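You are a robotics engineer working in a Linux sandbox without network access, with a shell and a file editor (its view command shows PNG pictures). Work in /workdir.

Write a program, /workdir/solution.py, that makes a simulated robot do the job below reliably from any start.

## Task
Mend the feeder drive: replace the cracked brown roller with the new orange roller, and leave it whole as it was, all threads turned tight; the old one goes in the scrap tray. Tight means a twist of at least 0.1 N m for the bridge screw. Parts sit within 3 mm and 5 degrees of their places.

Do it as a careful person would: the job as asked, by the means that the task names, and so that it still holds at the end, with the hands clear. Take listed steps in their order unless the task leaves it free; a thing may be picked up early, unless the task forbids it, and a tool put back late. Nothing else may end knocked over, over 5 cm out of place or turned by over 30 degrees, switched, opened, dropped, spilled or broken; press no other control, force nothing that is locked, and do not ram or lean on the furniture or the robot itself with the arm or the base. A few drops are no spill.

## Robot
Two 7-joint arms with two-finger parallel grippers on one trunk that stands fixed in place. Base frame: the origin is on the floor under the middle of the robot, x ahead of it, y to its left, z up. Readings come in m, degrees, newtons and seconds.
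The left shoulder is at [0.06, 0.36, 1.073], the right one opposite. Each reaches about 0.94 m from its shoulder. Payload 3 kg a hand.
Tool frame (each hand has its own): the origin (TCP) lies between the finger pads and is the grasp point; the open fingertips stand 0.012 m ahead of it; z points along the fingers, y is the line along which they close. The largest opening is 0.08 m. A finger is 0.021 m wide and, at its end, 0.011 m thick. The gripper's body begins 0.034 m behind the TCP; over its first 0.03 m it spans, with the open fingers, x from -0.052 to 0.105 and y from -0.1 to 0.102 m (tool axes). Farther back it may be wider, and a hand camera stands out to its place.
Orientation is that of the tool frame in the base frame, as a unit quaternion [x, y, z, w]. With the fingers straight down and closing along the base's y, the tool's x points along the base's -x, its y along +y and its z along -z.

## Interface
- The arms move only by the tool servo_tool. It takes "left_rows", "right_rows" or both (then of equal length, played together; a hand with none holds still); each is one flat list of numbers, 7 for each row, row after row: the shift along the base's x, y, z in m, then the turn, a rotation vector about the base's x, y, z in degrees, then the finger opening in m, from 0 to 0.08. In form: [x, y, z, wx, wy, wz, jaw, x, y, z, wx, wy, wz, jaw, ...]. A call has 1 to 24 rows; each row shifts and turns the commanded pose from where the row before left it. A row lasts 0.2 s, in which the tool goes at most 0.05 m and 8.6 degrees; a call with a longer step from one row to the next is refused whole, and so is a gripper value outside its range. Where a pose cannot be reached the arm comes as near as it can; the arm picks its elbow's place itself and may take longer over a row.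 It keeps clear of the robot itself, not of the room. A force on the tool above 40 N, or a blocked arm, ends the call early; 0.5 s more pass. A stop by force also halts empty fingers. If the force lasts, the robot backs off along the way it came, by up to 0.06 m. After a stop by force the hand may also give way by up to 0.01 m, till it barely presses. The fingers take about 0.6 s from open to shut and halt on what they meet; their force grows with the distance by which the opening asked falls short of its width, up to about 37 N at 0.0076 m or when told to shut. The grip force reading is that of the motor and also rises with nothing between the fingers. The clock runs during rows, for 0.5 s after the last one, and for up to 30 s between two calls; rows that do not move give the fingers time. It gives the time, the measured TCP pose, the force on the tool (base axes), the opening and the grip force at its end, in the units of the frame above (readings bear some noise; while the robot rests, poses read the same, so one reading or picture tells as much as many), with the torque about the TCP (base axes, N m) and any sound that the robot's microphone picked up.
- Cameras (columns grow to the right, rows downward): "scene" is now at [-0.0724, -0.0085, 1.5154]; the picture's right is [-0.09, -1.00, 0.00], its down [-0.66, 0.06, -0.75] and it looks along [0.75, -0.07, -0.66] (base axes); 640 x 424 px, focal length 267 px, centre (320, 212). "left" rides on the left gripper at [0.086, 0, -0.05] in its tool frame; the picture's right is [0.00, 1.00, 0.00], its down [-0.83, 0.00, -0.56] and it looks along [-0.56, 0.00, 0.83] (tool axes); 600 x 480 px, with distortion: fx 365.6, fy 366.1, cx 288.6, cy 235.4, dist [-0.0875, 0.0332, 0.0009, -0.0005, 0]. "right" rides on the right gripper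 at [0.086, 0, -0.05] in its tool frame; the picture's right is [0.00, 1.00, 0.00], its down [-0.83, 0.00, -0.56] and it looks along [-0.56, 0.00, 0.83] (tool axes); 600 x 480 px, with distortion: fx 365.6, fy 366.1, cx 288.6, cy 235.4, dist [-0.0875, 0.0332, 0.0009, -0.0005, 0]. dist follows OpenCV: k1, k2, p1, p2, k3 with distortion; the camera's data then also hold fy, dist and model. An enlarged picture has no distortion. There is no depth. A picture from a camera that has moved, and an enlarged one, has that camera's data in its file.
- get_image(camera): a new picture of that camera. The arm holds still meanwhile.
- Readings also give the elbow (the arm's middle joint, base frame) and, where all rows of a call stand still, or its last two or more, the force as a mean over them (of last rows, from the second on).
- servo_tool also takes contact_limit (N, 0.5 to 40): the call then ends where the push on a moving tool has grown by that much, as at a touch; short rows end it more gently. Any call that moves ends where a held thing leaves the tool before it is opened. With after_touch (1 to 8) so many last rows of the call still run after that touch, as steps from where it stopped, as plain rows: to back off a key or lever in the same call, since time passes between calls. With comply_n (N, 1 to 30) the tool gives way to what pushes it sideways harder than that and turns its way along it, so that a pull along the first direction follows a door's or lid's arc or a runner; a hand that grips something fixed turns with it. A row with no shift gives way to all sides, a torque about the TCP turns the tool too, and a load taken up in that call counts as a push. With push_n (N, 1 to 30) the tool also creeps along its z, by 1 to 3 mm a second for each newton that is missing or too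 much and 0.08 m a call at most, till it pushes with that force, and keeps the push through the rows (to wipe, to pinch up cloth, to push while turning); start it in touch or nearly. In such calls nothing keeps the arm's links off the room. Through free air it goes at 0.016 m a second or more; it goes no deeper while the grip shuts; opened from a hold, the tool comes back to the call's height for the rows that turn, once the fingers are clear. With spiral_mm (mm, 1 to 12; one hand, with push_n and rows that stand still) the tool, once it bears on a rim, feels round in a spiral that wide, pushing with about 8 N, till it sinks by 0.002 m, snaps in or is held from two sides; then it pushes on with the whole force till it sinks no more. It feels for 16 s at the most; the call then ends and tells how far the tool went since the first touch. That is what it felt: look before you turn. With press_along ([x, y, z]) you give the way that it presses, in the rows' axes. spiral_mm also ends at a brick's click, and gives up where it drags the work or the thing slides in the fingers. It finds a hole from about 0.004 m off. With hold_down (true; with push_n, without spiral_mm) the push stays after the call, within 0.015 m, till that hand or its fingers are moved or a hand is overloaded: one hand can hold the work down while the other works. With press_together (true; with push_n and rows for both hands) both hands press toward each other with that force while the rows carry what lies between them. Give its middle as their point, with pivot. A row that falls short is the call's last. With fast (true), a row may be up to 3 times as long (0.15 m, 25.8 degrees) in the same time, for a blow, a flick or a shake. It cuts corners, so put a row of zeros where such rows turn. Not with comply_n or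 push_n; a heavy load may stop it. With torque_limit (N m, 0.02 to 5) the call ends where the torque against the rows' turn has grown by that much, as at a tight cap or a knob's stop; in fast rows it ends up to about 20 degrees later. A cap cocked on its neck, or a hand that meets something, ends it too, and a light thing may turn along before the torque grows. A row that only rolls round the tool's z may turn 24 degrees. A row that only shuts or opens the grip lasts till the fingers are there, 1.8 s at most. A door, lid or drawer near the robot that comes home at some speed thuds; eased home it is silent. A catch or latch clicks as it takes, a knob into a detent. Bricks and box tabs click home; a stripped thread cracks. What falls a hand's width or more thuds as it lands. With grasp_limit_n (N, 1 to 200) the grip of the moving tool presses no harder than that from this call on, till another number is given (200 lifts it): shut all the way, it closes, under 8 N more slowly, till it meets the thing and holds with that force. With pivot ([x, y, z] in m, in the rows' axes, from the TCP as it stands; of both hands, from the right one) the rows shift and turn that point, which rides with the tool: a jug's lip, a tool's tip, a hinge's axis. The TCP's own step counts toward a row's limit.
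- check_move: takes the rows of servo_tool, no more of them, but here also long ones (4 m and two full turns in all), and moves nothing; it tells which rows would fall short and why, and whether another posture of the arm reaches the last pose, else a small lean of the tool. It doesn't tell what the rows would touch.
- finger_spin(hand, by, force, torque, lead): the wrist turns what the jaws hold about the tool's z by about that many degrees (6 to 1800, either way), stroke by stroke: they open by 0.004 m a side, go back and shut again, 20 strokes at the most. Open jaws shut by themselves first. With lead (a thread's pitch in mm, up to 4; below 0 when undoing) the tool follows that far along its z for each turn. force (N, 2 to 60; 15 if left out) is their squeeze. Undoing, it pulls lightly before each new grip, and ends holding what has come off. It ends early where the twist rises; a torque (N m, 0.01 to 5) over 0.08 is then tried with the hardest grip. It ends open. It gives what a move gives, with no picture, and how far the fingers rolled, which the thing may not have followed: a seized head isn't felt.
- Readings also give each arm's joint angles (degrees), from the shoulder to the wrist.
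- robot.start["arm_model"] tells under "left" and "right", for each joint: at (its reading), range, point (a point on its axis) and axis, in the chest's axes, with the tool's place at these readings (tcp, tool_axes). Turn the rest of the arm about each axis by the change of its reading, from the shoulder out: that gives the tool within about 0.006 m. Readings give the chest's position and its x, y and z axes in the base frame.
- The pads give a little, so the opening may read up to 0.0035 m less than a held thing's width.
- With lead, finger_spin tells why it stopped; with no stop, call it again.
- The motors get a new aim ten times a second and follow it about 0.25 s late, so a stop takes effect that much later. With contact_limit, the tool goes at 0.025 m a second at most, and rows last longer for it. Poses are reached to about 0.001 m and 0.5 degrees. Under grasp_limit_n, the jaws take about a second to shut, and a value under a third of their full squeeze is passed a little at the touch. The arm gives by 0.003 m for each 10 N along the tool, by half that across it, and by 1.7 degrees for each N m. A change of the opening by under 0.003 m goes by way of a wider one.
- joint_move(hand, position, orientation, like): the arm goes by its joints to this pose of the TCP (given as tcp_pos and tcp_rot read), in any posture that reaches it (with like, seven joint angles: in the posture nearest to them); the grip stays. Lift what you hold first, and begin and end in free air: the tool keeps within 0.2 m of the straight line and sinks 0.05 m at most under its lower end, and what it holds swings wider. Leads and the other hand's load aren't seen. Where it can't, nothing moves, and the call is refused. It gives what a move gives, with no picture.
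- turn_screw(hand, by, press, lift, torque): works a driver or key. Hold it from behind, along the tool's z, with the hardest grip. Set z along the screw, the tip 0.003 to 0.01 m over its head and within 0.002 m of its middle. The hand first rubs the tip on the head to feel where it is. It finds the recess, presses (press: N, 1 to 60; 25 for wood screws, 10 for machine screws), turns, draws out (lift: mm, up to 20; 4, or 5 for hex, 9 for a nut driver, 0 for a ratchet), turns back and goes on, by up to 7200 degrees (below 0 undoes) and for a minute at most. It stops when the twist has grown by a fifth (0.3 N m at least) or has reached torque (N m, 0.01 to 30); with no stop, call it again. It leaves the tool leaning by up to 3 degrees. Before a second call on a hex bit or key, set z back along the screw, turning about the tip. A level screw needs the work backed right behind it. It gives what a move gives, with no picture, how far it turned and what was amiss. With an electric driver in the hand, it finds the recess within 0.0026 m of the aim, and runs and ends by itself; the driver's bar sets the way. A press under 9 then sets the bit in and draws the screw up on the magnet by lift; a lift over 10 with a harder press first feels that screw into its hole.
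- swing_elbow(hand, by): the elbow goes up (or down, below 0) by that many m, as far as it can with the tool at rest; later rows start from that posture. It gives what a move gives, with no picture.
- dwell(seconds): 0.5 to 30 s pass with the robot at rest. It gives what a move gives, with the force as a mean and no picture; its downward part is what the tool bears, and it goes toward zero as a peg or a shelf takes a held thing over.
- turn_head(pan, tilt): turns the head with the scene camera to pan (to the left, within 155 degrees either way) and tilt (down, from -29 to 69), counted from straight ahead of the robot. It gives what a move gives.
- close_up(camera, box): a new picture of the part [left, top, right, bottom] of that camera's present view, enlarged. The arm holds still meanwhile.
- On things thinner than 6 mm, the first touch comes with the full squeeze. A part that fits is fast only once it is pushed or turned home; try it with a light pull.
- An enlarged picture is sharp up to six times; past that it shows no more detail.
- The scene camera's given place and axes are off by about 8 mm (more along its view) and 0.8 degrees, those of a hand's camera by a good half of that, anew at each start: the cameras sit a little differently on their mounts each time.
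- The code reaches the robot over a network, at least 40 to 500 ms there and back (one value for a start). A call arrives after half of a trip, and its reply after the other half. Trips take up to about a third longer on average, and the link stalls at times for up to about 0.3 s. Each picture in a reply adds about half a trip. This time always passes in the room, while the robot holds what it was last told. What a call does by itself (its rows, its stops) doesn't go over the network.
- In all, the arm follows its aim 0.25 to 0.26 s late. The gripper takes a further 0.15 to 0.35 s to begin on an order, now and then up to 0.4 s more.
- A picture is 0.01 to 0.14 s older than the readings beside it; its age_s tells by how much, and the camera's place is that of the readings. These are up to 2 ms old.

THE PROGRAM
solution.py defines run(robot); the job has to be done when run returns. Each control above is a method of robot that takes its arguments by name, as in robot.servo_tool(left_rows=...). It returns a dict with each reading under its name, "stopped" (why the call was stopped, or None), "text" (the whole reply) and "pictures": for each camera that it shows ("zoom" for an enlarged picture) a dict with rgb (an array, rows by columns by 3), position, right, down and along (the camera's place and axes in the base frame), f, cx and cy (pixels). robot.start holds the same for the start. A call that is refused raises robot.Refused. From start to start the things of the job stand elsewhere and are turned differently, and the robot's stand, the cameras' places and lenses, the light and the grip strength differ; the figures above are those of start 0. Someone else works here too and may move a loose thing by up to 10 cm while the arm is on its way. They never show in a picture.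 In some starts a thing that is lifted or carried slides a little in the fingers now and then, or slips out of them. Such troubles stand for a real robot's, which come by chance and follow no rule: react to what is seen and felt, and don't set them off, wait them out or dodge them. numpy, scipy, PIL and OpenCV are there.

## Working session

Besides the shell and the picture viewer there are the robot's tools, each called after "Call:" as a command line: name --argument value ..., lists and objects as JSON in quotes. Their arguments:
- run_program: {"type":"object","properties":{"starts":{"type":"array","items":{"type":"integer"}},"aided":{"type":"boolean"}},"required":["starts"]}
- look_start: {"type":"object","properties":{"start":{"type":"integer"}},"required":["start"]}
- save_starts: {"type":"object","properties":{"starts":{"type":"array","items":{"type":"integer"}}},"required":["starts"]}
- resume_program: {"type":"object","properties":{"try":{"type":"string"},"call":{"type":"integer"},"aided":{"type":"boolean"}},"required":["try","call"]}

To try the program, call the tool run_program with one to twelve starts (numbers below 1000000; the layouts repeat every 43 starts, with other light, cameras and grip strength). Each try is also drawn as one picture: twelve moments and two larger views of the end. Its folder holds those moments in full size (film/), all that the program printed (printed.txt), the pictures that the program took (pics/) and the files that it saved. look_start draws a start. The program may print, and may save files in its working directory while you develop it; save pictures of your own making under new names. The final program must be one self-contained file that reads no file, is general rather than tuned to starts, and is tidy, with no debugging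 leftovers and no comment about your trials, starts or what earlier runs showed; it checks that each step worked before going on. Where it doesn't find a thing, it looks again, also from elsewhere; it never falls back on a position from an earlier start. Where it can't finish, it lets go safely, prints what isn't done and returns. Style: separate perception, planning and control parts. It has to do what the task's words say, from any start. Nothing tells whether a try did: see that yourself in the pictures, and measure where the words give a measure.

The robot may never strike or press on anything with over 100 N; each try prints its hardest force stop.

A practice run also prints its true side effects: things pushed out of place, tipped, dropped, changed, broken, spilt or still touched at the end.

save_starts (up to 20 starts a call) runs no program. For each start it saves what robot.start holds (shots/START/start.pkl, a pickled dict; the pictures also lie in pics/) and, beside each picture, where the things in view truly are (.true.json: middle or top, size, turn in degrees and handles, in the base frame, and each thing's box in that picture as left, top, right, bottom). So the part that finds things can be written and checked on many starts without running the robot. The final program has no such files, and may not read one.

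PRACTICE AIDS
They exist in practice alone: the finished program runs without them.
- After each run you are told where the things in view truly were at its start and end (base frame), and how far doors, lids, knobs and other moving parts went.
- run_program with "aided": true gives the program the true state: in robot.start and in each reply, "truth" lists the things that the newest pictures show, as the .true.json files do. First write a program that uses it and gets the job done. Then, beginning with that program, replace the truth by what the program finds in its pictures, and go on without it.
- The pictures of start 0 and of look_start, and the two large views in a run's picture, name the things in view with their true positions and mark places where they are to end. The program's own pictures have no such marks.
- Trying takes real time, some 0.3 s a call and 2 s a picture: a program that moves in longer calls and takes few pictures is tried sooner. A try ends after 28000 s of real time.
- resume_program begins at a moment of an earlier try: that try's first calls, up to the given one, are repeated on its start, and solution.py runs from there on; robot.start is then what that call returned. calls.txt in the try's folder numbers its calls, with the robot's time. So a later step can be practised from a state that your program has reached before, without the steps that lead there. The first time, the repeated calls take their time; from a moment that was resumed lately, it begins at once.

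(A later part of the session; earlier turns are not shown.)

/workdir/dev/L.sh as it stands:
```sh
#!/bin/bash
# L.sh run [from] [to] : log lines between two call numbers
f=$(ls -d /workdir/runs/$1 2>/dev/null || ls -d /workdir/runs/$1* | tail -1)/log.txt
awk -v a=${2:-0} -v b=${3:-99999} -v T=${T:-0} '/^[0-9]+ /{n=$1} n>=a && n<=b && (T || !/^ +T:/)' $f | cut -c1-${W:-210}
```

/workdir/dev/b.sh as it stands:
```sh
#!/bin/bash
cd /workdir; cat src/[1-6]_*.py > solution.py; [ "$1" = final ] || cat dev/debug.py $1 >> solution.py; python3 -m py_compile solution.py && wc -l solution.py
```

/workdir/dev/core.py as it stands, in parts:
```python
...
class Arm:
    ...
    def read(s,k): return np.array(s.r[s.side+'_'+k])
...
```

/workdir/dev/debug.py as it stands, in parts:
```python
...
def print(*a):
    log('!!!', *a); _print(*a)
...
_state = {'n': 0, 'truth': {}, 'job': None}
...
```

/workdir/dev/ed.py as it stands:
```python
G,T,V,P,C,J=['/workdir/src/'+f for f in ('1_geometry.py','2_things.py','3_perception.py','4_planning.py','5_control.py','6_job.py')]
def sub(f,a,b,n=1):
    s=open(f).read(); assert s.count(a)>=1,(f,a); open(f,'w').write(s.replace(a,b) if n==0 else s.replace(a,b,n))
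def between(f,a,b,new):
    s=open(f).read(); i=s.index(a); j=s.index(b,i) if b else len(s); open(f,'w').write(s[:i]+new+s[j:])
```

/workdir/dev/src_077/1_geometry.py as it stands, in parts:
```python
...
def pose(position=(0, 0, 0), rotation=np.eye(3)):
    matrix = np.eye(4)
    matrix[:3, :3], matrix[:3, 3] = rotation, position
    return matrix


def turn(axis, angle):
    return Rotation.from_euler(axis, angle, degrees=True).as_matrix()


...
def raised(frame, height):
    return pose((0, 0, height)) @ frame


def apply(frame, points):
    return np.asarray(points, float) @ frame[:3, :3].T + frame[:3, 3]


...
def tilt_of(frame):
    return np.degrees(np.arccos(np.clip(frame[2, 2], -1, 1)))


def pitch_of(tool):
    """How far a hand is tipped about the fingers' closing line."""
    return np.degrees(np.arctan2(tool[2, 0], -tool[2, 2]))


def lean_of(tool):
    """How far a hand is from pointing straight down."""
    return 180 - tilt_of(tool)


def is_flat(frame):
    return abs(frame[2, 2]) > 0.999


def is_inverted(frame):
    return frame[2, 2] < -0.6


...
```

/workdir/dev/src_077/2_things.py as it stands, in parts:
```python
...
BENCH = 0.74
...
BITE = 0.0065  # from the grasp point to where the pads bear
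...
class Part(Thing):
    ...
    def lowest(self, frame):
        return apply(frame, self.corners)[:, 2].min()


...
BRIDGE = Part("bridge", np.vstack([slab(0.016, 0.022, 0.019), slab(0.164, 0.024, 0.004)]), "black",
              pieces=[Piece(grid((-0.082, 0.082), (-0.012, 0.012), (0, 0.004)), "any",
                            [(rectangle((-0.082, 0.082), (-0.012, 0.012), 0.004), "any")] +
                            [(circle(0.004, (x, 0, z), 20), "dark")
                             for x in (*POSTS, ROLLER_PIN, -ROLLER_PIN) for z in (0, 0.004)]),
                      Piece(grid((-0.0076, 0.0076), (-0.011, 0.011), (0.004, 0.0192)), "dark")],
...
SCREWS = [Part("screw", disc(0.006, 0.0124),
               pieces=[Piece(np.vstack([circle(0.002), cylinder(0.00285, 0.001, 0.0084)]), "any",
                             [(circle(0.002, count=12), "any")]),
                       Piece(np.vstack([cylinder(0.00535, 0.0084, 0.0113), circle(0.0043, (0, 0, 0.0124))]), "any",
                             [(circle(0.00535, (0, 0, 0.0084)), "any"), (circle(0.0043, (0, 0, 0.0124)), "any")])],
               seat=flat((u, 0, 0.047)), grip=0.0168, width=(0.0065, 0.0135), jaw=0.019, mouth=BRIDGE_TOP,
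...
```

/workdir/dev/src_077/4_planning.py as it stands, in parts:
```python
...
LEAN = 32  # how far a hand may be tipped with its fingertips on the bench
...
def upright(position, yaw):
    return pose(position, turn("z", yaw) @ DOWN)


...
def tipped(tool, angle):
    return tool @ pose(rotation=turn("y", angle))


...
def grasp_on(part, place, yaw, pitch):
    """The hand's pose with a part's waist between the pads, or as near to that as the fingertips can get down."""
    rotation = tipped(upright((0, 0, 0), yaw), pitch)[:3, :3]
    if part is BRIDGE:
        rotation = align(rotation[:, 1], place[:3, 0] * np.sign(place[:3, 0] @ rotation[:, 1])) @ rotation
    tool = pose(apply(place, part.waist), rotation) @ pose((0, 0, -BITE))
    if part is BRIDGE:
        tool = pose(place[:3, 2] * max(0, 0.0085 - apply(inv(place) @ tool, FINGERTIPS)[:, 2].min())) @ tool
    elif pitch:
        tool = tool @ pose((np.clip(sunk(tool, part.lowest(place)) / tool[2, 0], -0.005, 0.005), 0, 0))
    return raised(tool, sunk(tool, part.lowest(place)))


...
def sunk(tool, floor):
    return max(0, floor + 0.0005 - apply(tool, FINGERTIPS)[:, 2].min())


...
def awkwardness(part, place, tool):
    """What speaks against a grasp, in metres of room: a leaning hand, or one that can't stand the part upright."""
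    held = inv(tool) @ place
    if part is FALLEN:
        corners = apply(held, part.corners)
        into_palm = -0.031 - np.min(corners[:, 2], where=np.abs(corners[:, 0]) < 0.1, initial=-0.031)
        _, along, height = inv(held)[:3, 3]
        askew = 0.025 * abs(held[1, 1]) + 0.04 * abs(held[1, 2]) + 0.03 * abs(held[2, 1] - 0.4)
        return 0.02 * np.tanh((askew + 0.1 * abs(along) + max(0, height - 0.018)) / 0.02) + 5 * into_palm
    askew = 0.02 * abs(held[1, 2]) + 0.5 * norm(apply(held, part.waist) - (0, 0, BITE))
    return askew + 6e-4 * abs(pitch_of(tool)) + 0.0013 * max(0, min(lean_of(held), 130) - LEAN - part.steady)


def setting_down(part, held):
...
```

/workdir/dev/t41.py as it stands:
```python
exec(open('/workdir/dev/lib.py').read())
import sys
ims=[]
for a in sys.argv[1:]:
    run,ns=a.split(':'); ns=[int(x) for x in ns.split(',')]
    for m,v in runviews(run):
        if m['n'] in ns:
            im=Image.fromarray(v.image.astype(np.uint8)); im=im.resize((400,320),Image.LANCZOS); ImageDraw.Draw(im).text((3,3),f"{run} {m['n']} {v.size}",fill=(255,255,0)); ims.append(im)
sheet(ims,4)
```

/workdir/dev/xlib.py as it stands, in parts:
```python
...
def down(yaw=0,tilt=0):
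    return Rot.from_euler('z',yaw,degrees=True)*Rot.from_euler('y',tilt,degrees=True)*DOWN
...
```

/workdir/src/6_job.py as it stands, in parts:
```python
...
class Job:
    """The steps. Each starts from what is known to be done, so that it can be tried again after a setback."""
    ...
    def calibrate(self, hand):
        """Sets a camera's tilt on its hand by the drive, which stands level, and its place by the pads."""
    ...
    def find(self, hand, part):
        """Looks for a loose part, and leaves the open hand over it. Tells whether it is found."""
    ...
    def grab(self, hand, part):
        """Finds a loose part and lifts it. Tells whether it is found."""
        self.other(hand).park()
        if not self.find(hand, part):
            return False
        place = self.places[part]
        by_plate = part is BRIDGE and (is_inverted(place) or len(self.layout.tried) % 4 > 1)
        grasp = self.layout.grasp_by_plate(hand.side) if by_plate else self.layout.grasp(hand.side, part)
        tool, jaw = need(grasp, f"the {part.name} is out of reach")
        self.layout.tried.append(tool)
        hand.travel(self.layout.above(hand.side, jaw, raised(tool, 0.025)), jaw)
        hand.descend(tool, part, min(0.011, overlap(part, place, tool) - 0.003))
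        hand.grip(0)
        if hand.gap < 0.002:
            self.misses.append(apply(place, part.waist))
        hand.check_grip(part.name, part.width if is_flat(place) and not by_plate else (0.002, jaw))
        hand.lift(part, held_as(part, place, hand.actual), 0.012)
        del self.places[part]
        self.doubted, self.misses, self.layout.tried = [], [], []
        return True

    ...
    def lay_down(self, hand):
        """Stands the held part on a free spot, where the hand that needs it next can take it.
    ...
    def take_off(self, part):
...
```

View /workdir/m.png

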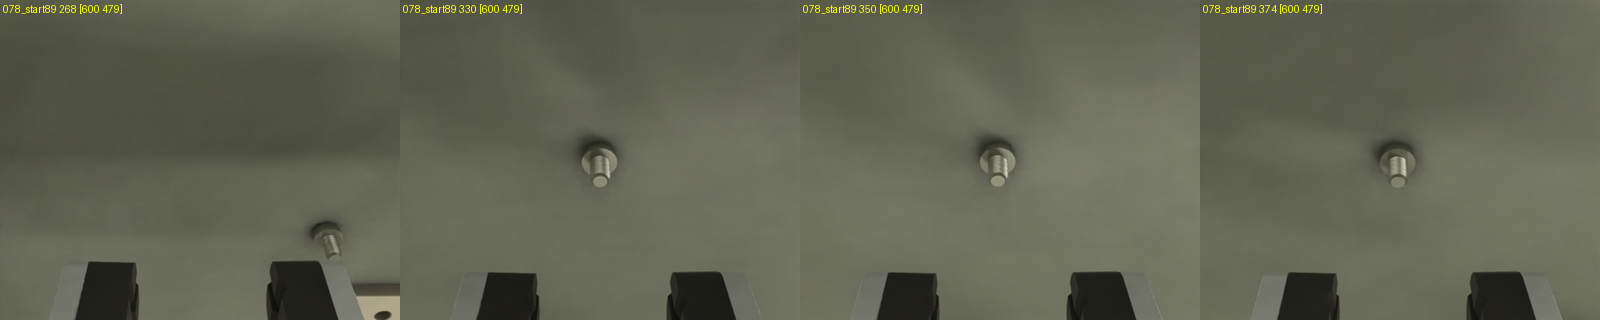

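```bash
cd /workdir; cat > /tmp/p.py <<'E'
exec(open('dev/ed.py').read())
sub(P,'''    askew = 0.02 * abs(held[1, 2]) + 0.5 * norm(apply(held, part.waist) - (0, 0, BITE))
    return askew + 6e-4 * abs(pitch_of(tool)) + 0.0013 * max(0, min(lean_of(held), 130) - LEAN - part.steady)
''','''    askew = 0.02 * abs(held[1, 2]) + 0.5 * norm(apply(held, part.waist) - (0, 0, BITE))
    lean = min(lean_of(held), 130) if part is BRIDGE else lean_of(held)
    return askew + 6e-4 * abs(pitch_of(tool)) + 0.0013 * max(0, lean - LEAN - part.steady)
''')
sub(P,'''    """The hand's pose with a part's waist between the pads, or as near to that as the fingertips can get down."""
    rotation = tipped(upright((0, 0, 0), yaw), pitch)[:3, :3]
''','''    """The hand's pose with a part's waist between the pads, or as near to that as the fingertips can get down.

    A screw that stands on its head is taken by its shank.
    """
    floor = part.lowest(place) + 0.003 * (part in SCREWS and is_inverted(place))
    rotation = tipped(upright((0, 0, 0), yaw), pitch)[:3, :3]
''')
sub(P,'''        tool = tool @ pose((np.clip(sunk(tool, part.lowest(place)) / tool[2, 0], -0.005, 0.005), 0, 0))
    return raised(tool, sunk(tool, part.lowest(place)))
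''','''        tool = tool @ pose((np.clip(sunk(tool, floor) / tool[2, 0], -0.005, 0.005), 0, 0))
    return raised(tool, sunk(tool, floor))
''')
sub(J,"part.width if is_flat(place) and not by_plate else","part.width if tilt_of(place) < 2.5 and not by_plate else")
E
python3 /tmp/p.py; cat > /tmp/e.py <<'E'

_CAP = 520
_awk, _setting = awkwardness, setting_down
FLIP = pose(rotation=turn("x", 180))
def _awk_inv(part, place, tool):
    held = inv(tool) @ place
    return 0.02 * abs(held[1, 2]) + 0.5 * norm(apply(held, part.waist) - (0, 0, BITE)) + 6e-4 * abs(pitch_of(tool)) + 0.0013 * (180 - lean_of(held))
def _setting_inv(part, held):
    tool = tipped(upright((0, 0, 0), 0), np.clip(pitch_of(inv(held @ FLIP)), -LEAN, LEAN))
    tool = pose(-apply(tool @ held, part.waist) * (1, 1, 0) + (0, 0, BENCH - part.lowest(tool @ held))) @ tool
    return raised(tool, sunk(tool, BENCH))
def _cycle(job):
    global awkwardness, setting_down
    hand, screw = job.right, SCREWS[0]
    for k in range(14):
        awkwardness, setting_down = _awk, _setting
        job.find(hand, screw); t = tilt_of(job.places[screw]); print('tilt', round(t), 'call', _state['n'])
        if t < 130: awkwardness, setting_down = _awk_inv, _setting_inv
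        find, job.find = job.find, lambda *a: True
        try: job.grab(hand, screw)
        finally: del job.find
        print('   gap', hand.gap, 'pitch', round(pitch_of(hand.aim)))
        job.lay_down(hand)
def steps(self):
    return [("look", self.look_over_bench), ("cal", lambda: self.calibrate(self.right)), ("out", lambda: self.take_off(SCREWS[0])), ("cycle", lambda: _cycle(self))]
Job.steps = steps
E
dev/b.sh /tmp/e.py
```

```text
2310 solution.py
```

Call:
run_program --starts '[62,75,93,72]' --aided true

```text
start 62: the program ran to its end; ended at 730 s after 327 calls; force stops 0; side effects: none; picture: runs/079_start62/film.png
truly, at the start (base frame, m): feeder drive base middle [0.67, -0.07, 0.767], turned -85.0 degrees; tape sprocket middle [0.669, -0.048, 0.772], turned -85.0 degrees; new orange roller middle [0.601, -0.255, 0.749], turned -103.0 degrees; steel bridge middle [0.67, -0.07, 0.797], turned -85.0 degrees; bridge screw middle [0.664, -0.001, 0.789], turned -85.0 degrees; bridge screw middle [0.676, -0.14, 0.789], turned -85.0 degrees; cracked brown roller middle [0.672, -0.093, 0.768], turned -85.0 degrees; scrap top [0.8, 0.25, 0.744], turned -90.0 degrees; cross screwdriver middle [0.782, -0.306, 0.846], turned -107.0 degrees; scrap tray middle [0.8, 0.25, 0.755], turned -90.0 degrees
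truly, at the end (base frame, m): feeder drive base middle [0.67, -0.071, 0.767], turned -85.0 degrees; tape sprocket middle [0.668, -0.049, 0.772], turned -85.0 degrees; new orange roller middle [0.601, -0.255, 0.749], turned -103.0 degrees; steel bridge middle [0.67, -0.071, 0.797], turned -85.0 degrees; bridge screw middle [0.664, -0.001, 0.789], turned -85.0 degrees; bridge screw middle [0.687, -0.487, 0.746], turned -9.0 degrees; cracked brown roller middle [0.672, -0.094, 0.768], turned -85.0 degrees; scrap top [0.8, 0.25, 0.744], turned -90.0 degrees; cross screwdriver middle [0.783, -0.305, 0.846], turned -121.0 degrees
Trying to out: the screw slipped out of the fingers
tilt 0 call 148
   gap 0.0096 pitch -32
tilt 71 call 163
   gap 0.0096 pitch -32
tilt 73 call 176
   gap 0.0094 pitch -32
tilt 180 call 190
   gap 0.0093 pitch -32
tilt 73 call 227
   gap 0.0095 pitch 32
tilt 180 call 240
   gap 0.009 pitch -32
tilt 74 call 255
   gap 0.0095 pitch 32
tilt 180 call 270
   gap 0.0035 pitch -32
tilt 71 call 282
   gap 0.0094 pitch 32
tilt 180 call 296
   gap 0.0033 pitch -32
tilt 71 call 311
   gap 0.0096 pitch 32
TIME CAP
real 524 s, calls 327

start 75: the program ran to its end; ended at 735 s after 285 calls; force stops 0; side effects: none; picture: runs/079_start75/film.png
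truly, at the start (base frame, m): feeder drive base middle [0.691, -0.185, 0.767], turned -88.0 degrees; tape sprocket middle [0.69, -0.163, 0.772], turned -88.0 degrees; new orange roller middle [0.829, -0.28, 0.749], turned 60.0 degrees; brass spacer middle [0.692, -0.208, 0.781], turned -88.0 degrees; steel bridge middle [0.691, -0.185, 0.797], turned -88.0 degrees; bridge screw middle [0.689, -0.115, 0.789], turned -88.0 degrees; bridge screw middle [0.693, -0.255, 0.789], turned -88.0 degrees; cracked brown roller middle [0.692, -0.208, 0.768], turned -88.0 degrees; scrap top [0.8, 0.15, 0.744], turned -90.0 degrees; cross screwdriver middle [0.782, -0.405, 0.846], turned -107.0 degrees; scrap tray middle [0.8, 0.15, 0.755], turned -90.0 degrees
truly, at the end (base frame, m): feeder drive base middle [0.69, -0.185, 0.767], turned -88.0 degrees; tape sprocket middle [0.69, -0.163, 0.772], turned -88.0 degrees; new orange roller middle [0.829, -0.28, 0.749], turned 60.0 degrees; brass spacer middle [0.691, -0.208, 0.781], turned -88.0 degrees; steel bridge middle [0.69, -0.185, 0.797], turned -88.0 degrees; bridge screw middle [0.689, -0.116, 0.789], turned -88.0 degrees; bridge screw middle [0.661, -0.533, 0.746], turned 66.0 degrees; cracked brown roller middle [0.691, -0.208, 0.768], turned -88.0 degrees; scrap top [0.8, 0.15, 0.744], turned -90.0 degrees; cross screwdriver middle [0.782, -0.403, 0.846], turned -103.0 degrees
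tilt 0 call 66
   gap 0.0102 pitch -32
tilt 180 call 80
   gap 0.0038 pitch -32
tilt 71 call 107
   gap 0.0095 pitch -32
tilt 180 call 122
   gap 0.0039 pitch -32
tilt 71 call 160
   gap 0.0094 pitch -32
tilt 180 call 175
   gap 0.0095 pitch -32
tilt 71 call 187
   gap 0.0096 pitch 32
tilt 72 call 228
   gap 0.0099 pitch -32
tilt 180 call 242
   gap 0.0034 pitch -32
tilt 75 call 257
   gap 0.0096 pitch 32
tilt 180 call 272
   gap 0.0037 pitch -32
TIME CAP
real 524 s, calls 285

start 93: the program ran to its end; ended at 769 s after 331 calls; force stops 2, the hardest at 40 N; side effects: none; picture: runs/079_start93/film.png
truly, at the start (base frame, m): feeder drive base middle [0.677, -0.026, 0.767], turned -68.0 degrees; tape sprocket middle [0.668, -0.005, 0.772], turned -68.0 degrees; new orange roller middle [0.685, -0.271, 0.749], turned -131.0 degrees; brass spacer middle [0.685, -0.047, 0.781], turned -68.0 degrees; steel bridge middle [0.677, -0.026, 0.797], turned -68.0 degrees; bridge screw middle [0.651, 0.039, 0.789], turned -68.0 degrees; bridge screw middle [0.703, -0.091, 0.789], turned -68.0 degrees; cracked brown roller middle [0.685, -0.047, 0.768], turned -68.0 degrees; scrap top [0.8, 0.25, 0.744], turned -90.0 degrees; cross screwdriver middle [0.782, -0.306, 0.846], turned -107.0 degrees; scrap tray middle [0.8, 0.25, 0.755], turned -90.0 degrees; leaflet middle [1.01, 0.076, 0.873], turned -92.0 degrees
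truly, at the end (base frame, m): feeder drive base middle [0.676, -0.024, 0.767], turned -68.0 degrees; tape sprocket middle [0.668, -0.004, 0.772], turned -68.0 degrees; new orange roller middle [0.685, -0.271, 0.749], turned -131.0 degrees; steel bridge middle [0.676, -0.024, 0.797], turned -68.0 degrees; bridge screw middle [0.65, 0.041, 0.789], turned -68.0 degrees; bridge screw middle [0.677, -0.546, 0.744], turned 169.0 degrees; cracked brown roller middle [0.685, -0.045, 0.768], turned -68.0 degrees; scrap top [0.8, 0.25, 0.744], turned -90.0 degrees; cross screwdriver middle [0.783, -0.303, 0.846], turned -113.0 degrees
tilt 0 call 69
Trying to cycle: something is in the way of the screw
tilt 0 call 78
   gap 0.0094 pitch 16
tilt 71 call 92
   gap 0.0095 pitch 8
tilt 70 call 107
   gap 0.0095 pitch -32
tilt 180 call 122
   gap 0.0089 pitch -32
tilt 68 call 134
   gap 0.0096 pitch 32
tilt 180 call 148
   gap 0.0036 pitch -32
Trying to cycle: something is in the way of the screw
tilt 71 call 164
   gap 0.0097 pitch 32
tilt 180 call 178
   gap 0.0032 pitch -32
tilt 71 call 190
   gap 0.0089 pitch 32
tilt 70 call 204
   gap 0.0096 pitch 32
tilt 180 call 218
   gap 0.0031 pitch -32
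tilt 69 call 230
   gap 0.0096 pitch 32
tilt 180 call 244
   gap 0.0034 pitch -32
tilt 71 call 256
   gap 0.0095 pitch 32
tilt 180 call 270
   gap 0.0094 pitch -32
tilt 70 call 282
   gap 0.0098 pitch 32
tilt 180 call 296
   gap 0.0089 pitch -32
tilt 71 call 308
   gap 0.0094 pitch 32
tilt 180 call 322
   gap 0.0031 pitch -32
TIME CAP
real 529 s, calls 331

start 72: the program ran to its end; ended at 599 s after 274 calls; force stops 0; side effects: none; picture: runs/079_start72/film.png
truly, at the start (base frame, m): feeder drive base middle [0.67, -0.053, 0.767], turned -55.0 degrees; tape sprocket middle [0.657, -0.034, 0.772], turned -55.0 degrees; new orange roller middle [0.707, -0.272, 0.749], turned 69.0 degrees; brass spacer middle [0.682, -0.071, 0.781], turned -55.0 degrees; steel bridge middle [0.67, -0.053, 0.797], turned -55.0 degrees; bridge screw middle [0.629, 0.005, 0.789], turned -55.0 degrees; bridge screw middle [0.71, -0.11, 0.789], turned -55.0 degrees; cracked brown roller middle [0.682, -0.071, 0.768], turned -55.0 degrees; scrap top [0.8, 0.25, 0.744], turned -90.0 degrees; cross screwdriver middle [0.782, -0.305, 0.846], turned -107.0 degrees; scrap tray middle [0.8, 0.25, 0.755], turned -90.0 degrees
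truly, at the end (base frame, m): feeder drive base middle [0.671, -0.054, 0.767], turned -55.0 degrees; tape sprocket middle [0.658, -0.035, 0.772], turned -55.0 degrees; new orange roller middle [0.707, -0.272, 0.749], turned 69.0 degrees; steel bridge middle [0.671, -0.054, 0.797], turned -55.0 degrees; bridge screw middle [0.631, 0.003, 0.789], turned -55.0 degrees; bridge screw middle [0.702, -0.468, 0.744], turned -24.0 degrees; cracked brown roller middle [0.684, -0.072, 0.768], turned -55.0 degrees; scrap top [0.8, 0.25, 0.744], turned -90.0 degrees; cross screwdriver middle [0.783, -0.302, 0.846], turned -113.0 degrees
tilt 0 call 70
   gap 0.0096 pitch -32
tilt 72 call 96
   gap 0.0096 pitch -32
tilt 180 call 110
   gap 0.0034 pitch -32
tilt 70 call 139
   gap 0.0095 pitch 32
tilt 180 call 154
   gap 0.0033 pitch -32
TIME CAP
real 524 s, calls 274
```

```bash
cd /workdir; T=1 W=900 dev/L.sh 079_start72 154 274 | grep -v '^      \(search\|fit\)' | sed 's/ F \[[^]]*\] Mz [^ ]*//; s/stopped in row//' | python3 -c "
import sys,re
for l in sys.stdin:
    l=l.rstrip()
    if l.strip().startswith('T:'):
        s=[x for x in re.findall(r'screwb (\[.*?\] \S+)',l) if ', 789]' not in x]
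        if s: print('      T',s)
    elif 'close_up' not in l: print(l[:120])
" | uniq -c | head -130
```

```text
      1       T ['[702, -470, 746] -145.0/180;']
      1 !!! tilt 180 call 154
      1 155 r grab.travel t309 [ 702.  -468.2  785.6] y15/32.3 g 0.0286 j-40,46,25
      1 156 r grab.feel t311 [ 700.  -469.2  759.2] y15/32.3 g 0.0286 j-38,50,23
      1 157 r grab.grip t312 [ 700.1 -469.5  759.7] y15/32.3 g 0.0033 j-38,49,23
      1 158 r grab.feel t314 [ 702.3 -469.5  771. ] y15/32.3 g 0.0033 j-39,48,24
      1 !!!    gap 0.0033 pitch -32
      1 159 r lay_down.travel t318 [ 701.6 -466.4  782.1] y15/31.6 g 0.0033 j-12,61,10
      1 160 r lay_down.feel t320 [ 703.4 -467.6  756.4] y15/31.6 g 0.0033 j-12,64,9  8 (right hand): touch
      1 161 r lay_down.grip t321 [ 703.4 -467.5  756.4] y15/31.6 g 0.019 j-12,64,9
      1 162 r lay_down.move t323 [ 703.9 -467.   795.5] y15/31.6 g 0.019 j-12,60,9
      1 163 r find.close_in.travel t325 [ 689.7 -468.3  804.9] y15/0.2 g 0.0293 j-24,39,14
      1       T ['[702, -468, 744] -24.0/71;']
      1       locate screw (array([ 703.1, -469. ,  744.4]), 'y-76/72 q0.47')
      1 165 r find.close_in.travel t329 [ 701.8 -469.1  805.5] y15/31.7 g 0.0293 j-39,42,26
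      1       T ['[702, -468, 744] -24.0/71;']
      1       locate screw None
      1 167 r find.close_in.travel t336 [ 700.3 -468.2  804.9] y194/31.9 g 0.0293 j-57,52,39
      1 168 r find.close_in.travel t337 [ 700.3 -468.2  805.1] y194/32.0 g 0.0293 j-57,52,39
      1       T ['[702, -468, 744] -24.0/71;']
      1       locate screw None
      1 170 r find.leads.travel t344 [ 673.6 -468.4  933.3] y62/10.2 g 0.0799 j-53,26,44
      1 171 r find.leads.travel t347 [ 660.1 -469.3  934.4] y-0/0.2 g 0.0799 j-39,23,30
      2       T ['[702, -468, 744] -24.0/71;']
      1       locate screw (array([ 700.5, -468.9,  744.4]), 'y-75/71 q0.20')
      1       T ['[702, -468, 744] -24.0/71;']
      1       locate screw None
      1       T ['[702, -468, 744] -24.0/71;']
      1       locate screw None
      1       T ['[702, -468, 744] -24.0/71;']
      1       locate screw None
      1       T ['[702, -468, 744] -24.0/71;']
      1       locate screw None
      1       T ['[702, -468, 744] -24.0/71;']
      1       locate screw None
      1 179 r find.close_in.travel t357 [ 698.  -468.9  805.7] y14/31.6 g 0.0287 j-40,42,27
      1       T ['[702, -468, 744] -24.0/71;']
      1       locate screw None
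      1 181 r find.close_in.travel t364 [ 697.9 -468.7  805.7] y195/32.0 g 0.0287 j-58,53,40
      1 182 r find.close_in.travel t365 [ 698.8 -468.3  804.9] y195/32.0 g 0.0287 j-58,53,40
      1       T ['[702, -468, 744] -24.0/71;']
      1       locate screw None
      1 184 r find.leads.travel t372 [ 693.  -499.6  934.3] y90/0.3 g 0.0802 j-51,34,45
      1 185 r find.leads.travel t372 [ 692.9 -499.6  934.3] y90/0.3 g 0.0802 j-51,34,45
      2       T ['[702, -468, 744] -24.0/71;']
      1       locate screw (array([ 698.4, -468.8,  744.4]), 'y-75/71 q0.65')
      1       T ['[702, -468, 744] -24.0/71;']
      1       locate screw None
      1       T ['[702, -468, 744] -24.0/71;']
      1       locate screw None
      1       T ['[702, -468, 744] -24.0/71;']
      1       locate screw None
      1       T ['[702, -468, 744] -24.0/71;']
      1       locate screw None
      1       T ['[702, -468, 744] -24.0/71;']
      1       locate screw None
      1 193 r find.close_in.travel t386 [ 699.1 -469.7  803.2] y15/31.7 g 0.0289 j-40,43,27
      1       T ['[702, -468, 744] -24.0/71;']
      1       locate screw None
      1 195 r find.close_in.travel t393 [ 698.5 -467.8  807. ] y195/32.0 g 0.0289 j-58,52,40
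      1 196 r find.close_in.travel t394 [ 698.5 -467.7  807. ] y195/32.0 g 0.0289 j-58,52,40
      1       T ['[702, -468, 744] -24.0/71;']
      1       locate screw None
      1 198 r find.leads.travel t401 [ 686.  -456.4  934.6] y55/14.7 g 0.0797 j-50,25,41
      1 199 r find.leads.travel t405 [ 677.4 -444.2  933.3] y-60/0.3 g 0.0797 j-24,23,18
      2       T ['[702, -468, 744] -24.0/71;']
      1       locate screw (array([ 699.4, -469.2,  744.5]), 'y-74/74 q0.56')
      1       T ['[702, -468, 744] -24.0/71;']
      1       locate screw None
      1       T ['[702, -468, 744] -24.0/71;']
      1       locate screw None
      1       T ['[702, -468, 744] -24.0/71;']
      1       locate screw None
      1       T ['[702, -468, 744] -24.0/71;']
      1       locate screw None
      1       T ['[702, -468, 744] -24.0/71;']
      1       locate screw None
      1 207 r find.close_in.travel t419 [ 699.  -469.4  806. ] y16/31.9 g 0.0288 j-41,43,28
      1       T ['[702, -468, 744] -24.0/71;']
      1       locate screw (array([ 699. , -469.5,  744.4]), 'y-94/72 q0.35')
      1 209 r find.close_in.travel t422 [ 698.4 -468.8  806.7] y-5/31.8 g 0.0288 j-17,38,7
      1       T ['[702, -468, 744] -24.0/71;']
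      1       locate screw None
      1 211 r find.close_in.travel t430 [ 697.7 -469.9  805.7] y176/31.9 g 0.0288 j-11,41,-10
      1 212 r find.close_in.travel t431 [ 697.6 -470.   805.8] y176/31.9 g 0.0288 j-11,41,-10
      1       T ['[702, -468, 744] -24.0/71;']
      1       locate screw None
      1 214 r find.leads.travel t436 [ 721.7 -475.8  935.3] y170/0.3 g 0.08 j-48,39,46
      2       T ['[702, -468, 744] -24.0/71;']
      1       locate screw None
      1       T ['[702, -468, 744] -24.0/71;']
      1       locate screw None
      1       T ['[702, -468, 744] -24.0/71;']
      1       locate screw None
      1       T ['[702, -468, 744] -24.0/71;']
      1       locate screw None
      1       T ['[702, -468, 744] -24.0/71;']
      1       locate screw None
      1       T ['[702, -468, 744] -24.0/71;']
      1       locate screw None
      1 222 r find.leads.travel t452 [ 663.5 -472.7  985.9] y-0/0.1 g 0.08 j-29,17,20
      1 223 r find.leads.travel t453 [ 662.  -470.2 1009.2] y-0/0.1 g 0.08 j-29,15,20
      2       T ['[702, -468, 744] -24.0/71;']
      1       locate screw (array([ 698.7, -468. ,  744.4]), 'y-76/71 q0.58')
      1       T ['[702, -468, 744] -24.0/71;']
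      1       locate screw None
      1       T ['[702, -468, 744] -24.0/71;']
      1       locate screw None
      1       T ['[702, -468, 744] -24.0/71;']
      1       locate screw None
      1       T ['[702, -468, 744] -24.0/71;']
      1       locate screw None
      1       T ['[702, -468, 744] -24.0/71;']
      1       locate screw None
      1 231 r find.close_in.travel t474 [ 699.2 -468.9  805. ] y14/32.1 g 0.0294 j-39,42,28
      1       T ['[702, -468, 744] -24.0/71;']
      1       locate screw None
      1 233 r find.close_in.travel t481 [ 696.8 -472.   804.7] y194/32.0 g 0.0294 j-54,50,36
      1 234 r find.close_in.travel t482 [ 696.9 -471.8  805. ] y194/32.0 g 0.0294 j-54,50,36
      1       T ['[702, -468, 744] -24.0/71;']
      1       locate screw None
      1 236 r find.leads.travel t490 [ 693.7 -498.7  984.6] y90/0.3 g 0.08 j-50,29,44
      1 237 r find.leads.travel t491 [ 692.3 -499.7 1009.6] y90/0.2 g 0.08 j-52,28,46
      2       T ['[702, -468, 744] -24.0/71;']
      1       locate screw (array([ 698.5, -470.4,  744.4]), 'y-75/70 q0.62')
      1       T ['[702, -468, 744] -24.0/71;']
      1       locate screw None
      1       T ['[702, -468, 744] -24.0/71;']
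      1       locate screw None
      1       T ['[702, -468, 744] -24.0/71;']
```

```bash
cd /workdir; python3 dev/t41.py 079_start72:164,166,169,180,183,208,210,187; T=0 W=200 dev/L.sh 079_start72 163 184 | cut -c1-140 | head -40
```

```text
163 r find.close_in.travel t325 [ 689.7 -468.3  804.9] y15/0.2 F [-0.5, 1.2, 0.6] Mz 0.01 g 0.0293 j-24,39,14 
164 close_up right find.close_in
      fit fit_part [ 699.6 -470.3  744.7] y0.1/0.0 q0.31 d [ 9.6 -0.3 -5.6]
      fit fit_part [ 710.1 -467.5  732.3] y-0.0/0.0 q0.47 d [ 10.6   2.8 -12.4]
      locate screw (array([ 703.1, -469. ,  744.4]), 'y-76/72 q0.47')
165 r find.close_in.travel t329 [ 701.8 -469.1  805.5] y15/31.7 F [0.2, 0.0, -0.1] Mz -0.02 g 0.0293 j-39,42,26 
166 close_up right find.close_in
      fit fit_part [ 709.7 -466.7  738.8] y-21.0/1.8 q0.52 d [10.3  3.2 -6.9]
      fit fit_part [ 709.4 -466.6  738.9] y-17.6/2.4 q0.60 d [-0.3  0.   0.2]
      locate screw None
167 r find.close_in.travel t336 [ 700.3 -468.2  804.9] y194/31.9 F [0.2, -0.7, -0.1] Mz 0.01 g 0.0293 j-57,52,39 
168 r find.close_in.travel t337 [ 700.3 -468.2  805.1] y194/32.0 F [-0.1, 0.5, 0.7] Mz -0.03 g 0.0293 j-57,52,39 
169 close_up right find.close_in
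      fit fit_part [ 698.6 -470.1  743.6] y7.4/0.5 q0.46 d [-0.7 -0.2 -2.1]
      fit fit_part [ 698.6 -470.2  743.2] y8.0/1.0 q0.40 d [-0.1 -0.1 -0.3]
      locate screw None
170 r find.leads.travel t344 [ 673.6 -468.4  933.3] y62/10.2 F [0.1, 0.6, -0.3] Mz -0.05 g 0.0799 j-53,26,44 
171 r find.leads.travel t347 [ 660.1 -469.3  934.4] y-0/0.2 F [-0.1, 0.1, 0.2] Mz 0.02 g 0.0799 j-39,23,30 
172 close_up right find.leads.screws_near
173 close_up right find.leads.screws_near
      locate screw (array([ 700.5, -468.9,  744.4]), 'y-75/71 q0.20')
174 close_up right find.leads.screws_near
      locate screw None
175 close_up right find.leads.screws_near
      locate screw None
176 close_up right find.leads.screws_near
      locate screw None
177 close_up right find.leads.screws_near
      locate screw None
178 close_up right find.leads.screws_near
      locate screw None
179 r find.close_in.travel t357 [ 698.  -468.9  805.7] y14/31.6 F [-0.4, 0.0, 0.2] Mz 0.01 g 0.0287 j-40,42,27 
180 close_up right find.close_in
      fit fit_part [ 710.3 -466.3  738.1] y-21.3/1.9 q0.48 d [13.5  3.6 -7.6]
      fit fit_part [ 717.5 -464.   734.1] y-8.3/1.7 q0.49 d [ 5.7  4.6 -4.3]
      locate screw None
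181 r find.close_in.travel t364 [ 697.9 -468.7  805.7] y195/32.0 F [0.7, -0.7, 0.7] Mz 0.01 g 0.0287 j-58,53,40 
182 r find.close_in.travel t365 [ 698.8 -468.3  804.9] y195/32.0 F [-0.1, 0.2, 0.4] Mz 0.02 g 0.0287 j-58,53,40 
183 close_up right find.close_in
      fit fit_part [ 696.9 -470.1  741.6] y-1.6/1.2 q0.47 d [ 0.1 -0.2 -4.1]
```

View /workdir/m.png

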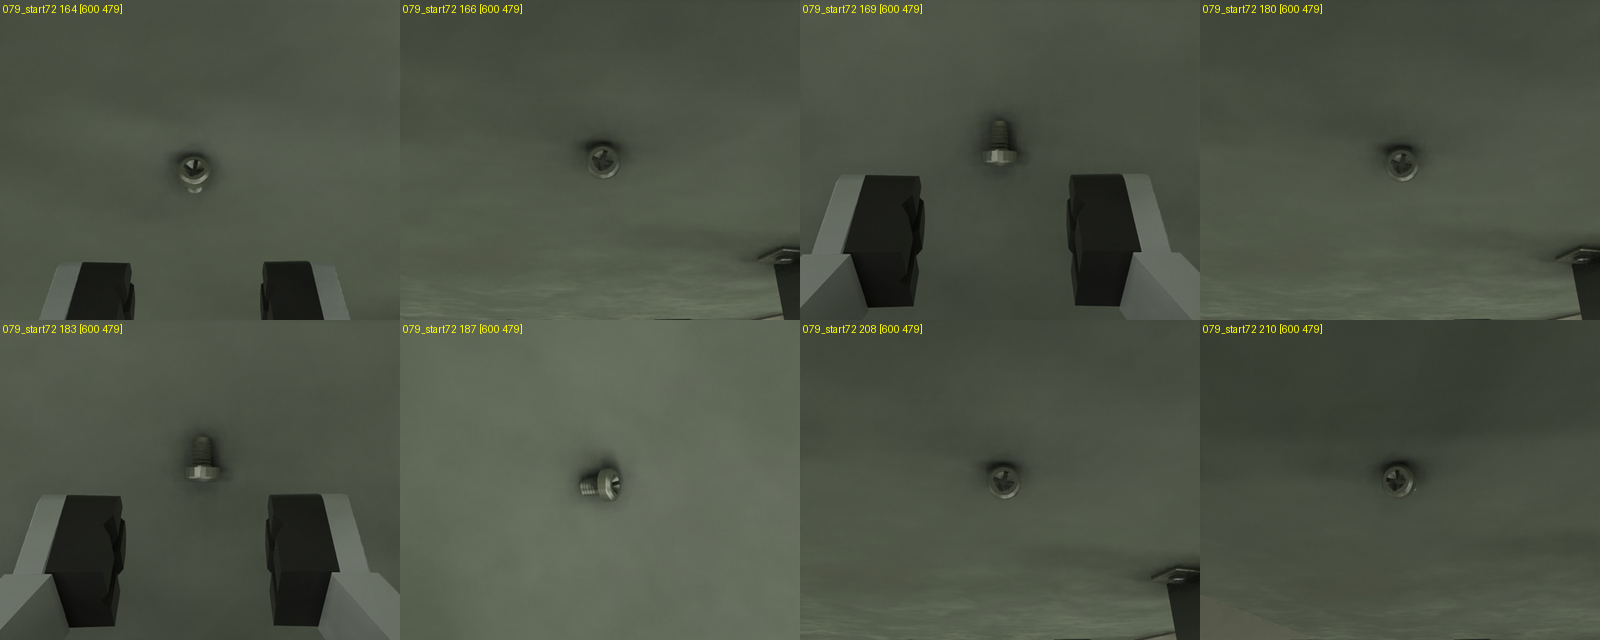

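```bash
cd /workdir; f(){ echo == $1; T=1 W=900 dev/L.sh 079_start$1 $2 $3 | grep -v '^      \(search\|fit\)' | sed 's/ F \[[^]]*\] Mz [^ ]*//; s/stopped in row//' | python3 -c "
import sys,re
last=None
for l in sys.stdin:
    l=l.rstrip()
    if l.strip().startswith('T:'):
        s=[x for x in re.findall(r'screwb (\[.*?\] \S+)',l) if ', 789]' not in x]
        if s and s!=last: print('      T',s); last=s
    elif 'close_up' not in l and 'lay_down.m' not in l and 'lay_down.t' not in l and 'grab.' not in l and 'down.feel' not in l: print(l[:90])
" | uniq -c; }; f 62 196 227; f 75 86 107; f 75 128 160; f 75 194 228; f 72 76 96; f 72 116 139; f 93 66 78; f 93 150 164
```

```text
== 62
      1 197 r lay_down.grip t409 [ 690.1 -468.3  755.6] y15/32.0 g 0.0194 j2,62,-13
      1 199 r find.close_in.travel t413 [ 675.8 -471.   805.9] y15/0.3 g 0.0291 j-2,36,-8
      1       T ['[688, -470, 744] -95.0/71;']
      1       locate screw (array([ 688.2, -469.2,  744.4]), 'y-78/72 q0.60')
      1 201 r find.close_in.travel t418 [ 682.8 -470.3  805.5] y12/31.9 g 0.0291 j-38,40,31
      1       locate screw (array([ 692.2, -470. ,  744.4]), 'y-103/71 q0.53')
      1 203 r find.close_in.travel t422 [ 688.6 -469.5  805.5] y-12/32.0 g 0.0291 j-13,39,12
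      1       locate screw (array([ 690.1, -469.9,  744.4]), 'y-77/71 q0.62')
      1 205 r find.close_in.travel t426 [ 686.2 -469.4  806.3] y13/31.7 g 0.0291 j-38,40,30
      1       locate screw None
      1 207 r find.close_in.travel t434 [ 686.  -471.5  805.8] y193/32.3 g 0.0291 j-44,44,24
      1 208 r find.close_in.travel t435 [ 686.  -471.2  805.8] y193/32.3 g 0.0291 j-44,44,24
      1       locate screw None
      1 210 r find.leads.travel t443 [ 658.1 -470.8  931. ] y62/10.3 g 0.0799 j-44,20,33
      1 211 r find.leads.travel t446 [ 644.3 -471.2  933.6] y0/0.3 g 0.0799 j-31,19,21
      1       locate screw (array([ 689.5, -467.8,  744.4]), 'y-78/72 q0.73')
      5       locate screw None
      1 219 r find.close_in.travel t458 [ 684.5 -469.8  803.7] y12/31.7 g 0.0285 j-38,41,27
      1       locate screw (array([ 692.6, -468.6,  744.4]), 'y-107/71 q0.56')
      1 221 r find.close_in.travel t463 [ 687.9 -469.4  805.8] y-17/31.9 g 0.0285 j-3,38,-1
      1       locate screw (array([ 690.8, -468.6,  744.4]), 'y-77/72 q0.73')
      1 223 r find.close_in.travel t468 [ 686.  -470.8  804.5] y13/31.9 g 0.0285 j-39,41,28
      1       locate screw None
      1 225 r find.close_in.travel t475 [ 685.8 -470.7  804.8] y193/32.3 g 0.0285 j-52,48,32
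      1 226 r find.close_in.travel t476 [ 685.7 -470.6  804.8] y193/32.3 g 0.0285 j-52,48,32
      1 !!! tilt 73 call 227
== 75
      1 87 r lay_down.grip t204 [ 649.3 -519.1  759.8] y135/31.9 g 0.0187 j21,49,-39
      1 89 r find.close_in.travel t212 [ 661.9 -530.4  807.6] y15/0.5 g 0.0286 j-1,36,-15
      1       T ['[645, -520, 744] 99.0/71;']
      1       locate screw None
      1 91 r find.close_in.travel t216 [ 660.8 -531.   807. ] y-30/0.3 g 0.0286 j6,38,-23
      1       locate screw (array([ 644.1, -518.4,  744.4]), 'y47/71 q0.57')
      1 93 r find.close_in.travel t222 [ 646.8 -522.1  805.6] y-43/31.8 g 0.0286 j-4,50,-19
      1       locate screw None
      1 95 r find.leads.travel t229 [ 630.8 -530.1  936.6] y0/0.4 g 0.0799 j4,19,-21
      3       locate screw None
      1       locate screw (array([ 643.9, -519. ,  744.5]), 'y48/74 q0.56')
      2       locate screw None
      1 103 r find.close_in.travel t243 [ 648.4 -524.4  805.5] y-42/31.9 g 0.0293 j-4,51,-20
      1       locate screw None
      1 105 r find.close_in.travel t251 [ 646.6 -520.1  806.9] y138/32.0 g 0.0293 j-29,49,12
      1 106 r find.close_in.travel t252 [ 646.6 -520.   806.9] y137/32.1 g 0.0293 j-29,49,12
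      1       locate screw (array([ 646. , -522.5,  744.4]), 'y49/71 q0.80')
      1 !!! tilt 71 call 107
== 75
      1 130 r lay_down.grip t314 [ 660.1 -527.   759.5] y165/32.0 g 0.0185 j-19,43,5
      1 132 r find.close_in.travel t322 [ 675.4 -530.7  807.1] y15/0.1 g 0.0282 j19,46,-37
      1 133 r find.close_in.travel t324 [ 675.9 -531.1  807.2] y15/0.1 g 0.0282 j19,46,-37
      1       T ['[659, -528, 744] 65.0/71;']
      1       locate screw None
      1 135 r find.close_in.travel t328 [ 675.6 -531.2  807.5] y-30/0.4 g 0.0282 j24,49,-44
      1       locate screw (array([ 657.9, -527.3,  744.4]), 'y69/71 q0.58')
      1 137 r find.close_in.travel t333 [ 661.7 -529.2  807. ] y-20/32.1 g 0.0282 j9,61,-38
      1       locate screw None
      1 139 r find.leads.travel t339 [ 646.2 -528.9  935.6] y0/0.4 g 0.0798 j29,29,-49
      6       locate screw None
      1 147 r find.leads.travel t353 [ 677.1 -560.1  935.2] y90/0.4 g 0.0798 j10,30,-32
      1       locate screw (array([ 659.4, -528. ,  744.4]), 'y69/71 q0.68')
      5       locate screw None
      1 155 r find.close_in.travel t369 [ 664.5 -528.   804.8] y-21/32.2 g 0.0292 j9,63,-40
      1 156 r find.close_in.travel t370 [ 664.5 -528.1  804.8] y-21/32.1 g 0.0292 j9,63,-40
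      1       locate screw None
      1 158 r find.close_in.travel t378 [ 664.6 -528.4  806.5] y159/32.1 g 0.0292 j-9,54,-10
      1 159 r find.close_in.travel t380 [ 664.7 -528.2  806.6] y159/32.1 g 0.0292 j-9,54,-10
      1 !!! tilt 71 call 160
== 75
      1 194 r lay_down.grip t476 [ 678.2 -541.2  755.4] y108/32.1 g 0.0187 j-13,56,-13
      1 196 r find.close_in.travel t482 [ 675.1 -529.5  806.5] y15/0.0 g 0.0288 j19,46,-37
      1       T ['[684, -550, 744] -145.0/71;']
      1       locate screw None
      1 198 r find.close_in.travel t488 [ 675.6 -530.7  807.2] y-30/0.1 g 0.0288 j24,49,-44
      1       locate screw (array([ 682.6, -550. ,  744.4]), 'y-164/71 q0.76')
      1 200 r find.close_in.travel t497 [ 682.7 -547.1  806.2] y106/32.2 g 0.0288 j29,49,-43
      1 201 r find.close_in.travel t498 [ 682.6 -547.3  806.1] y106/32.2 g 0.0288 j29,49,-43
      1       locate screw None
      1 203 r find.leads.travel t506 [ 645.3 -529.2  934.7] y-0/0.5 g 0.0801 j35,33,-56
      1 204 r find.leads.travel t507 [ 645.4 -529.3  934.7] y-0/0.5 g 0.0801 j35,33,-56
      1       locate screw (array([ 684.6, -552.3,  744.4]), 'y-162/70 q0.67')
      5       locate screw None
      1 212 r find.close_in.travel t526 [ 683.2 -548.   807. ] y108/32.4 g 0.0288 j29,49,-43
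      1 213 r find.close_in.travel t528 [ 683.1 -548.1  807.3] y108/32.4 g 0.0288 j29,49,-43
      1       locate screw None
      1 215 r find.close_in.travel t536 [ 683.9 -549.   806.9] y-57/31.8 g 0.0288 j41,62,-52
      1 216 r find.close_in.travel t538 [ 683.8 -549.   806.9] y-57/31.9 g 0.0288 j41,62,-52
      1       locate screw None
      1 218 r find.leads.travel t546 [ 674.5 -558.2  936.7] y70/4.5 g 0.0796 j22,32,-44
      1 219 r find.leads.travel t548 [ 673.6 -560.9  935.5] y90/0.4 g 0.0796 j16,31,-38
      1       locate screw (array([ 687.2, -548.4,  744.5]), 'y-162/70 q0.61')
      5       locate screw None
      1 227 r find.close_in.travel t566 [ 684.1 -546.7  805.3] y107/32.2 g 0.0291 j30,50,-44
      1 !!! tilt 72 call 228
== 72
      1 77 r lay_down.grip t149 [ 694.8 -468.4  755.8] y15/32.1 g 0.0185 j-3,62,-6
      1 79 r find.close_in.travel t153 [ 688.6 -470.   807. ] y15/0.3 g 0.0286 j-9,37,-1
      1       T ['[687, -471, 744] -59.0/71;']
      1       locate screw (array([ 687.6, -470.4,  744.4]), 'y103/71 q0.72')
      1 81 r find.close_in.travel t158 [ 690.  -468.6  805.5] y13/31.9 g 0.0286 j-3,55,-6
      1       locate screw None
      1 83 r find.close_in.travel t164 [ 690.1 -470.4  806.3] y192/32.2 g 0.0286 j-23,58,25
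      1 84 r find.close_in.travel t165 [ 690.1 -470.4  806.2] y192/32.1 g 0.0286 j-23,58,24
      1       locate screw None
      1 86 r find.leads.travel t172 [ 668.8 -469.8  934.7] y61/10.1 g 0.0799 j-18,26,9
      1 87 r find.leads.travel t175 [ 658.7 -470.3  935.2] y0/0.0 g 0.0799 j-12,20,2
      1       locate screw (array([ 687.5, -470.7,  744.4]), 'y102/72 q0.48')
      5       locate screw None
      1 95 r find.close_in.travel t185 [ 688.9 -469.9  806.8] y12/31.9 g 0.0288 j-7,55,0
      1 !!! tilt 72 call 96
== 72
      1 117 r lay_down.grip t229 [ 690.1 -466.6  755.6] y15/31.9 g 0.0192 j-1,60,-8
      1 119 r find.close_in.travel t233 [ 675.7 -468.3  805.2] y15/0.4 g 0.0294 j-7,36,-3
      1       T ['[687, -467, 744] -24.0/71;']
      1       locate screw (array([ 685.3, -468.3,  744.4]), 'y-76/72 q0.56')
      1 121 r find.close_in.travel t237 [ 683.1 -468.3  805.7] y15/31.8 g 0.0294 j-41,41,32
      1       locate screw None
      1 123 r find.close_in.travel t244 [ 682.  -468.1  806.7] y195/32.3 g 0.0294 j-47,45,27
      1 124 r find.close_in.travel t245 [ 682.  -468.2  806.5] y195/32.3 g 0.0294 j-47,45,27
      1       locate screw None
      1 126 r find.leads.travel t251 [ 658.2 -468.9  934.7] y62/9.9 g 0.0794 j-48,21,38
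      1 127 r find.leads.travel t254 [ 645.9 -468.6  936.8] y0/0.3 g 0.0794 j-34,19,24
      1       locate screw (array([ 684.1, -468.6,  744.4]), 'y-74/71 q0.60')
      5       locate screw None
      1 135 r find.close_in.travel t264 [ 682.6 -468.3  805.7] y16/31.6 g 0.029 j-42,41,30
      1       locate screw None
      1 137 r find.close_in.travel t271 [ 683.2 -469.6  805.7] y195/32.3 g 0.029 j-55,48,35
      1 138 r find.close_in.travel t272 [ 683.3 -469.5  806. ] y195/32.3 g 0.029 j-55,48,35
      1       locate screw (array([ 685.6, -466.5,  744.4]), 'y-75/70 q0.54')
      1 !!! tilt 70 call 139
== 93
      1 ===== 66 cycle
      1 67 r find.close_in.travel t135 [ 749.6 -168.4  932.2] y-4/0.4 g 0.0282 j8,38,10
      1 68 r find.close_in.travel t138 [ 748.9 -169.7  809.6] y-45/0.3 g 0.0282 j14,48,2
      1       T ['[750, -168, 746] 66.0/0;']
      1 !!! tilt 0 call 69
      1 !!! Trying to cycle: something is in the way of the screw
      1 73 l recover.withdraw.grip t151 [ 447.6  452.4 1080.2] y-0/0.1 g 0.08 j-6,-27,-7
      1 74 r recover.withdraw.grip t152 [ 750.4 -166.6  765.4] y135/31.6 g 0.0282 j12,52,8
      1 75 r recover.withdraw t154 [ 749.6 -165.5  814.9] y135/31.7 g 0.0282 j12,46,10
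      1 76 r find.close_in.travel t160 [ 749.9 -165.7  815.1] y-24/3.3 g 0.0282 j14,48,2
      1 77 r find.close_in.travel t161 [ 749.7 -163.8  809.5] y-45/0.3 g 0.0282 j15,49,0
      1 !!! tilt 0 call 78
== 93
      1 !!!    gap 0.0036 pitch -32
      1 !!! Trying to cycle: something is in the way of the screw
      1 155 l recover.withdraw.grip t342 [ 448.1  451.9 1080.2] y-0/0.1 g 0.08 j-6,-27,-7 hardest 
      1 156 r recover.withdraw t344 [ 685.7 -465.9  832.5] y15/31.4 g 0.0036 j12,54,-26 hardest pr
      1 159 r withdraw.lay_down.grip t353 [ 677.9 -543.5  757. ] y75/32.2 g 0.0195 j13,52,-26 hard
      1 161 r find.close_in.travel t359 [ 675.4 -560.7  804.2] y15/0.2 g 0.0294 j-3,40,-16 hardest
      1       T ['[676, -544, 744] -178.0/71;']
      1       locate screw (array([ 674.9, -544. ,  744.4]), 'y-17/71 q0.70')
      1 163 r find.close_in.travel t364 [ 676.7 -546.   805. ] y73/32.2 g 0.0294 j-34,42,12 hardes
      1 !!! tilt 71 call 164
```

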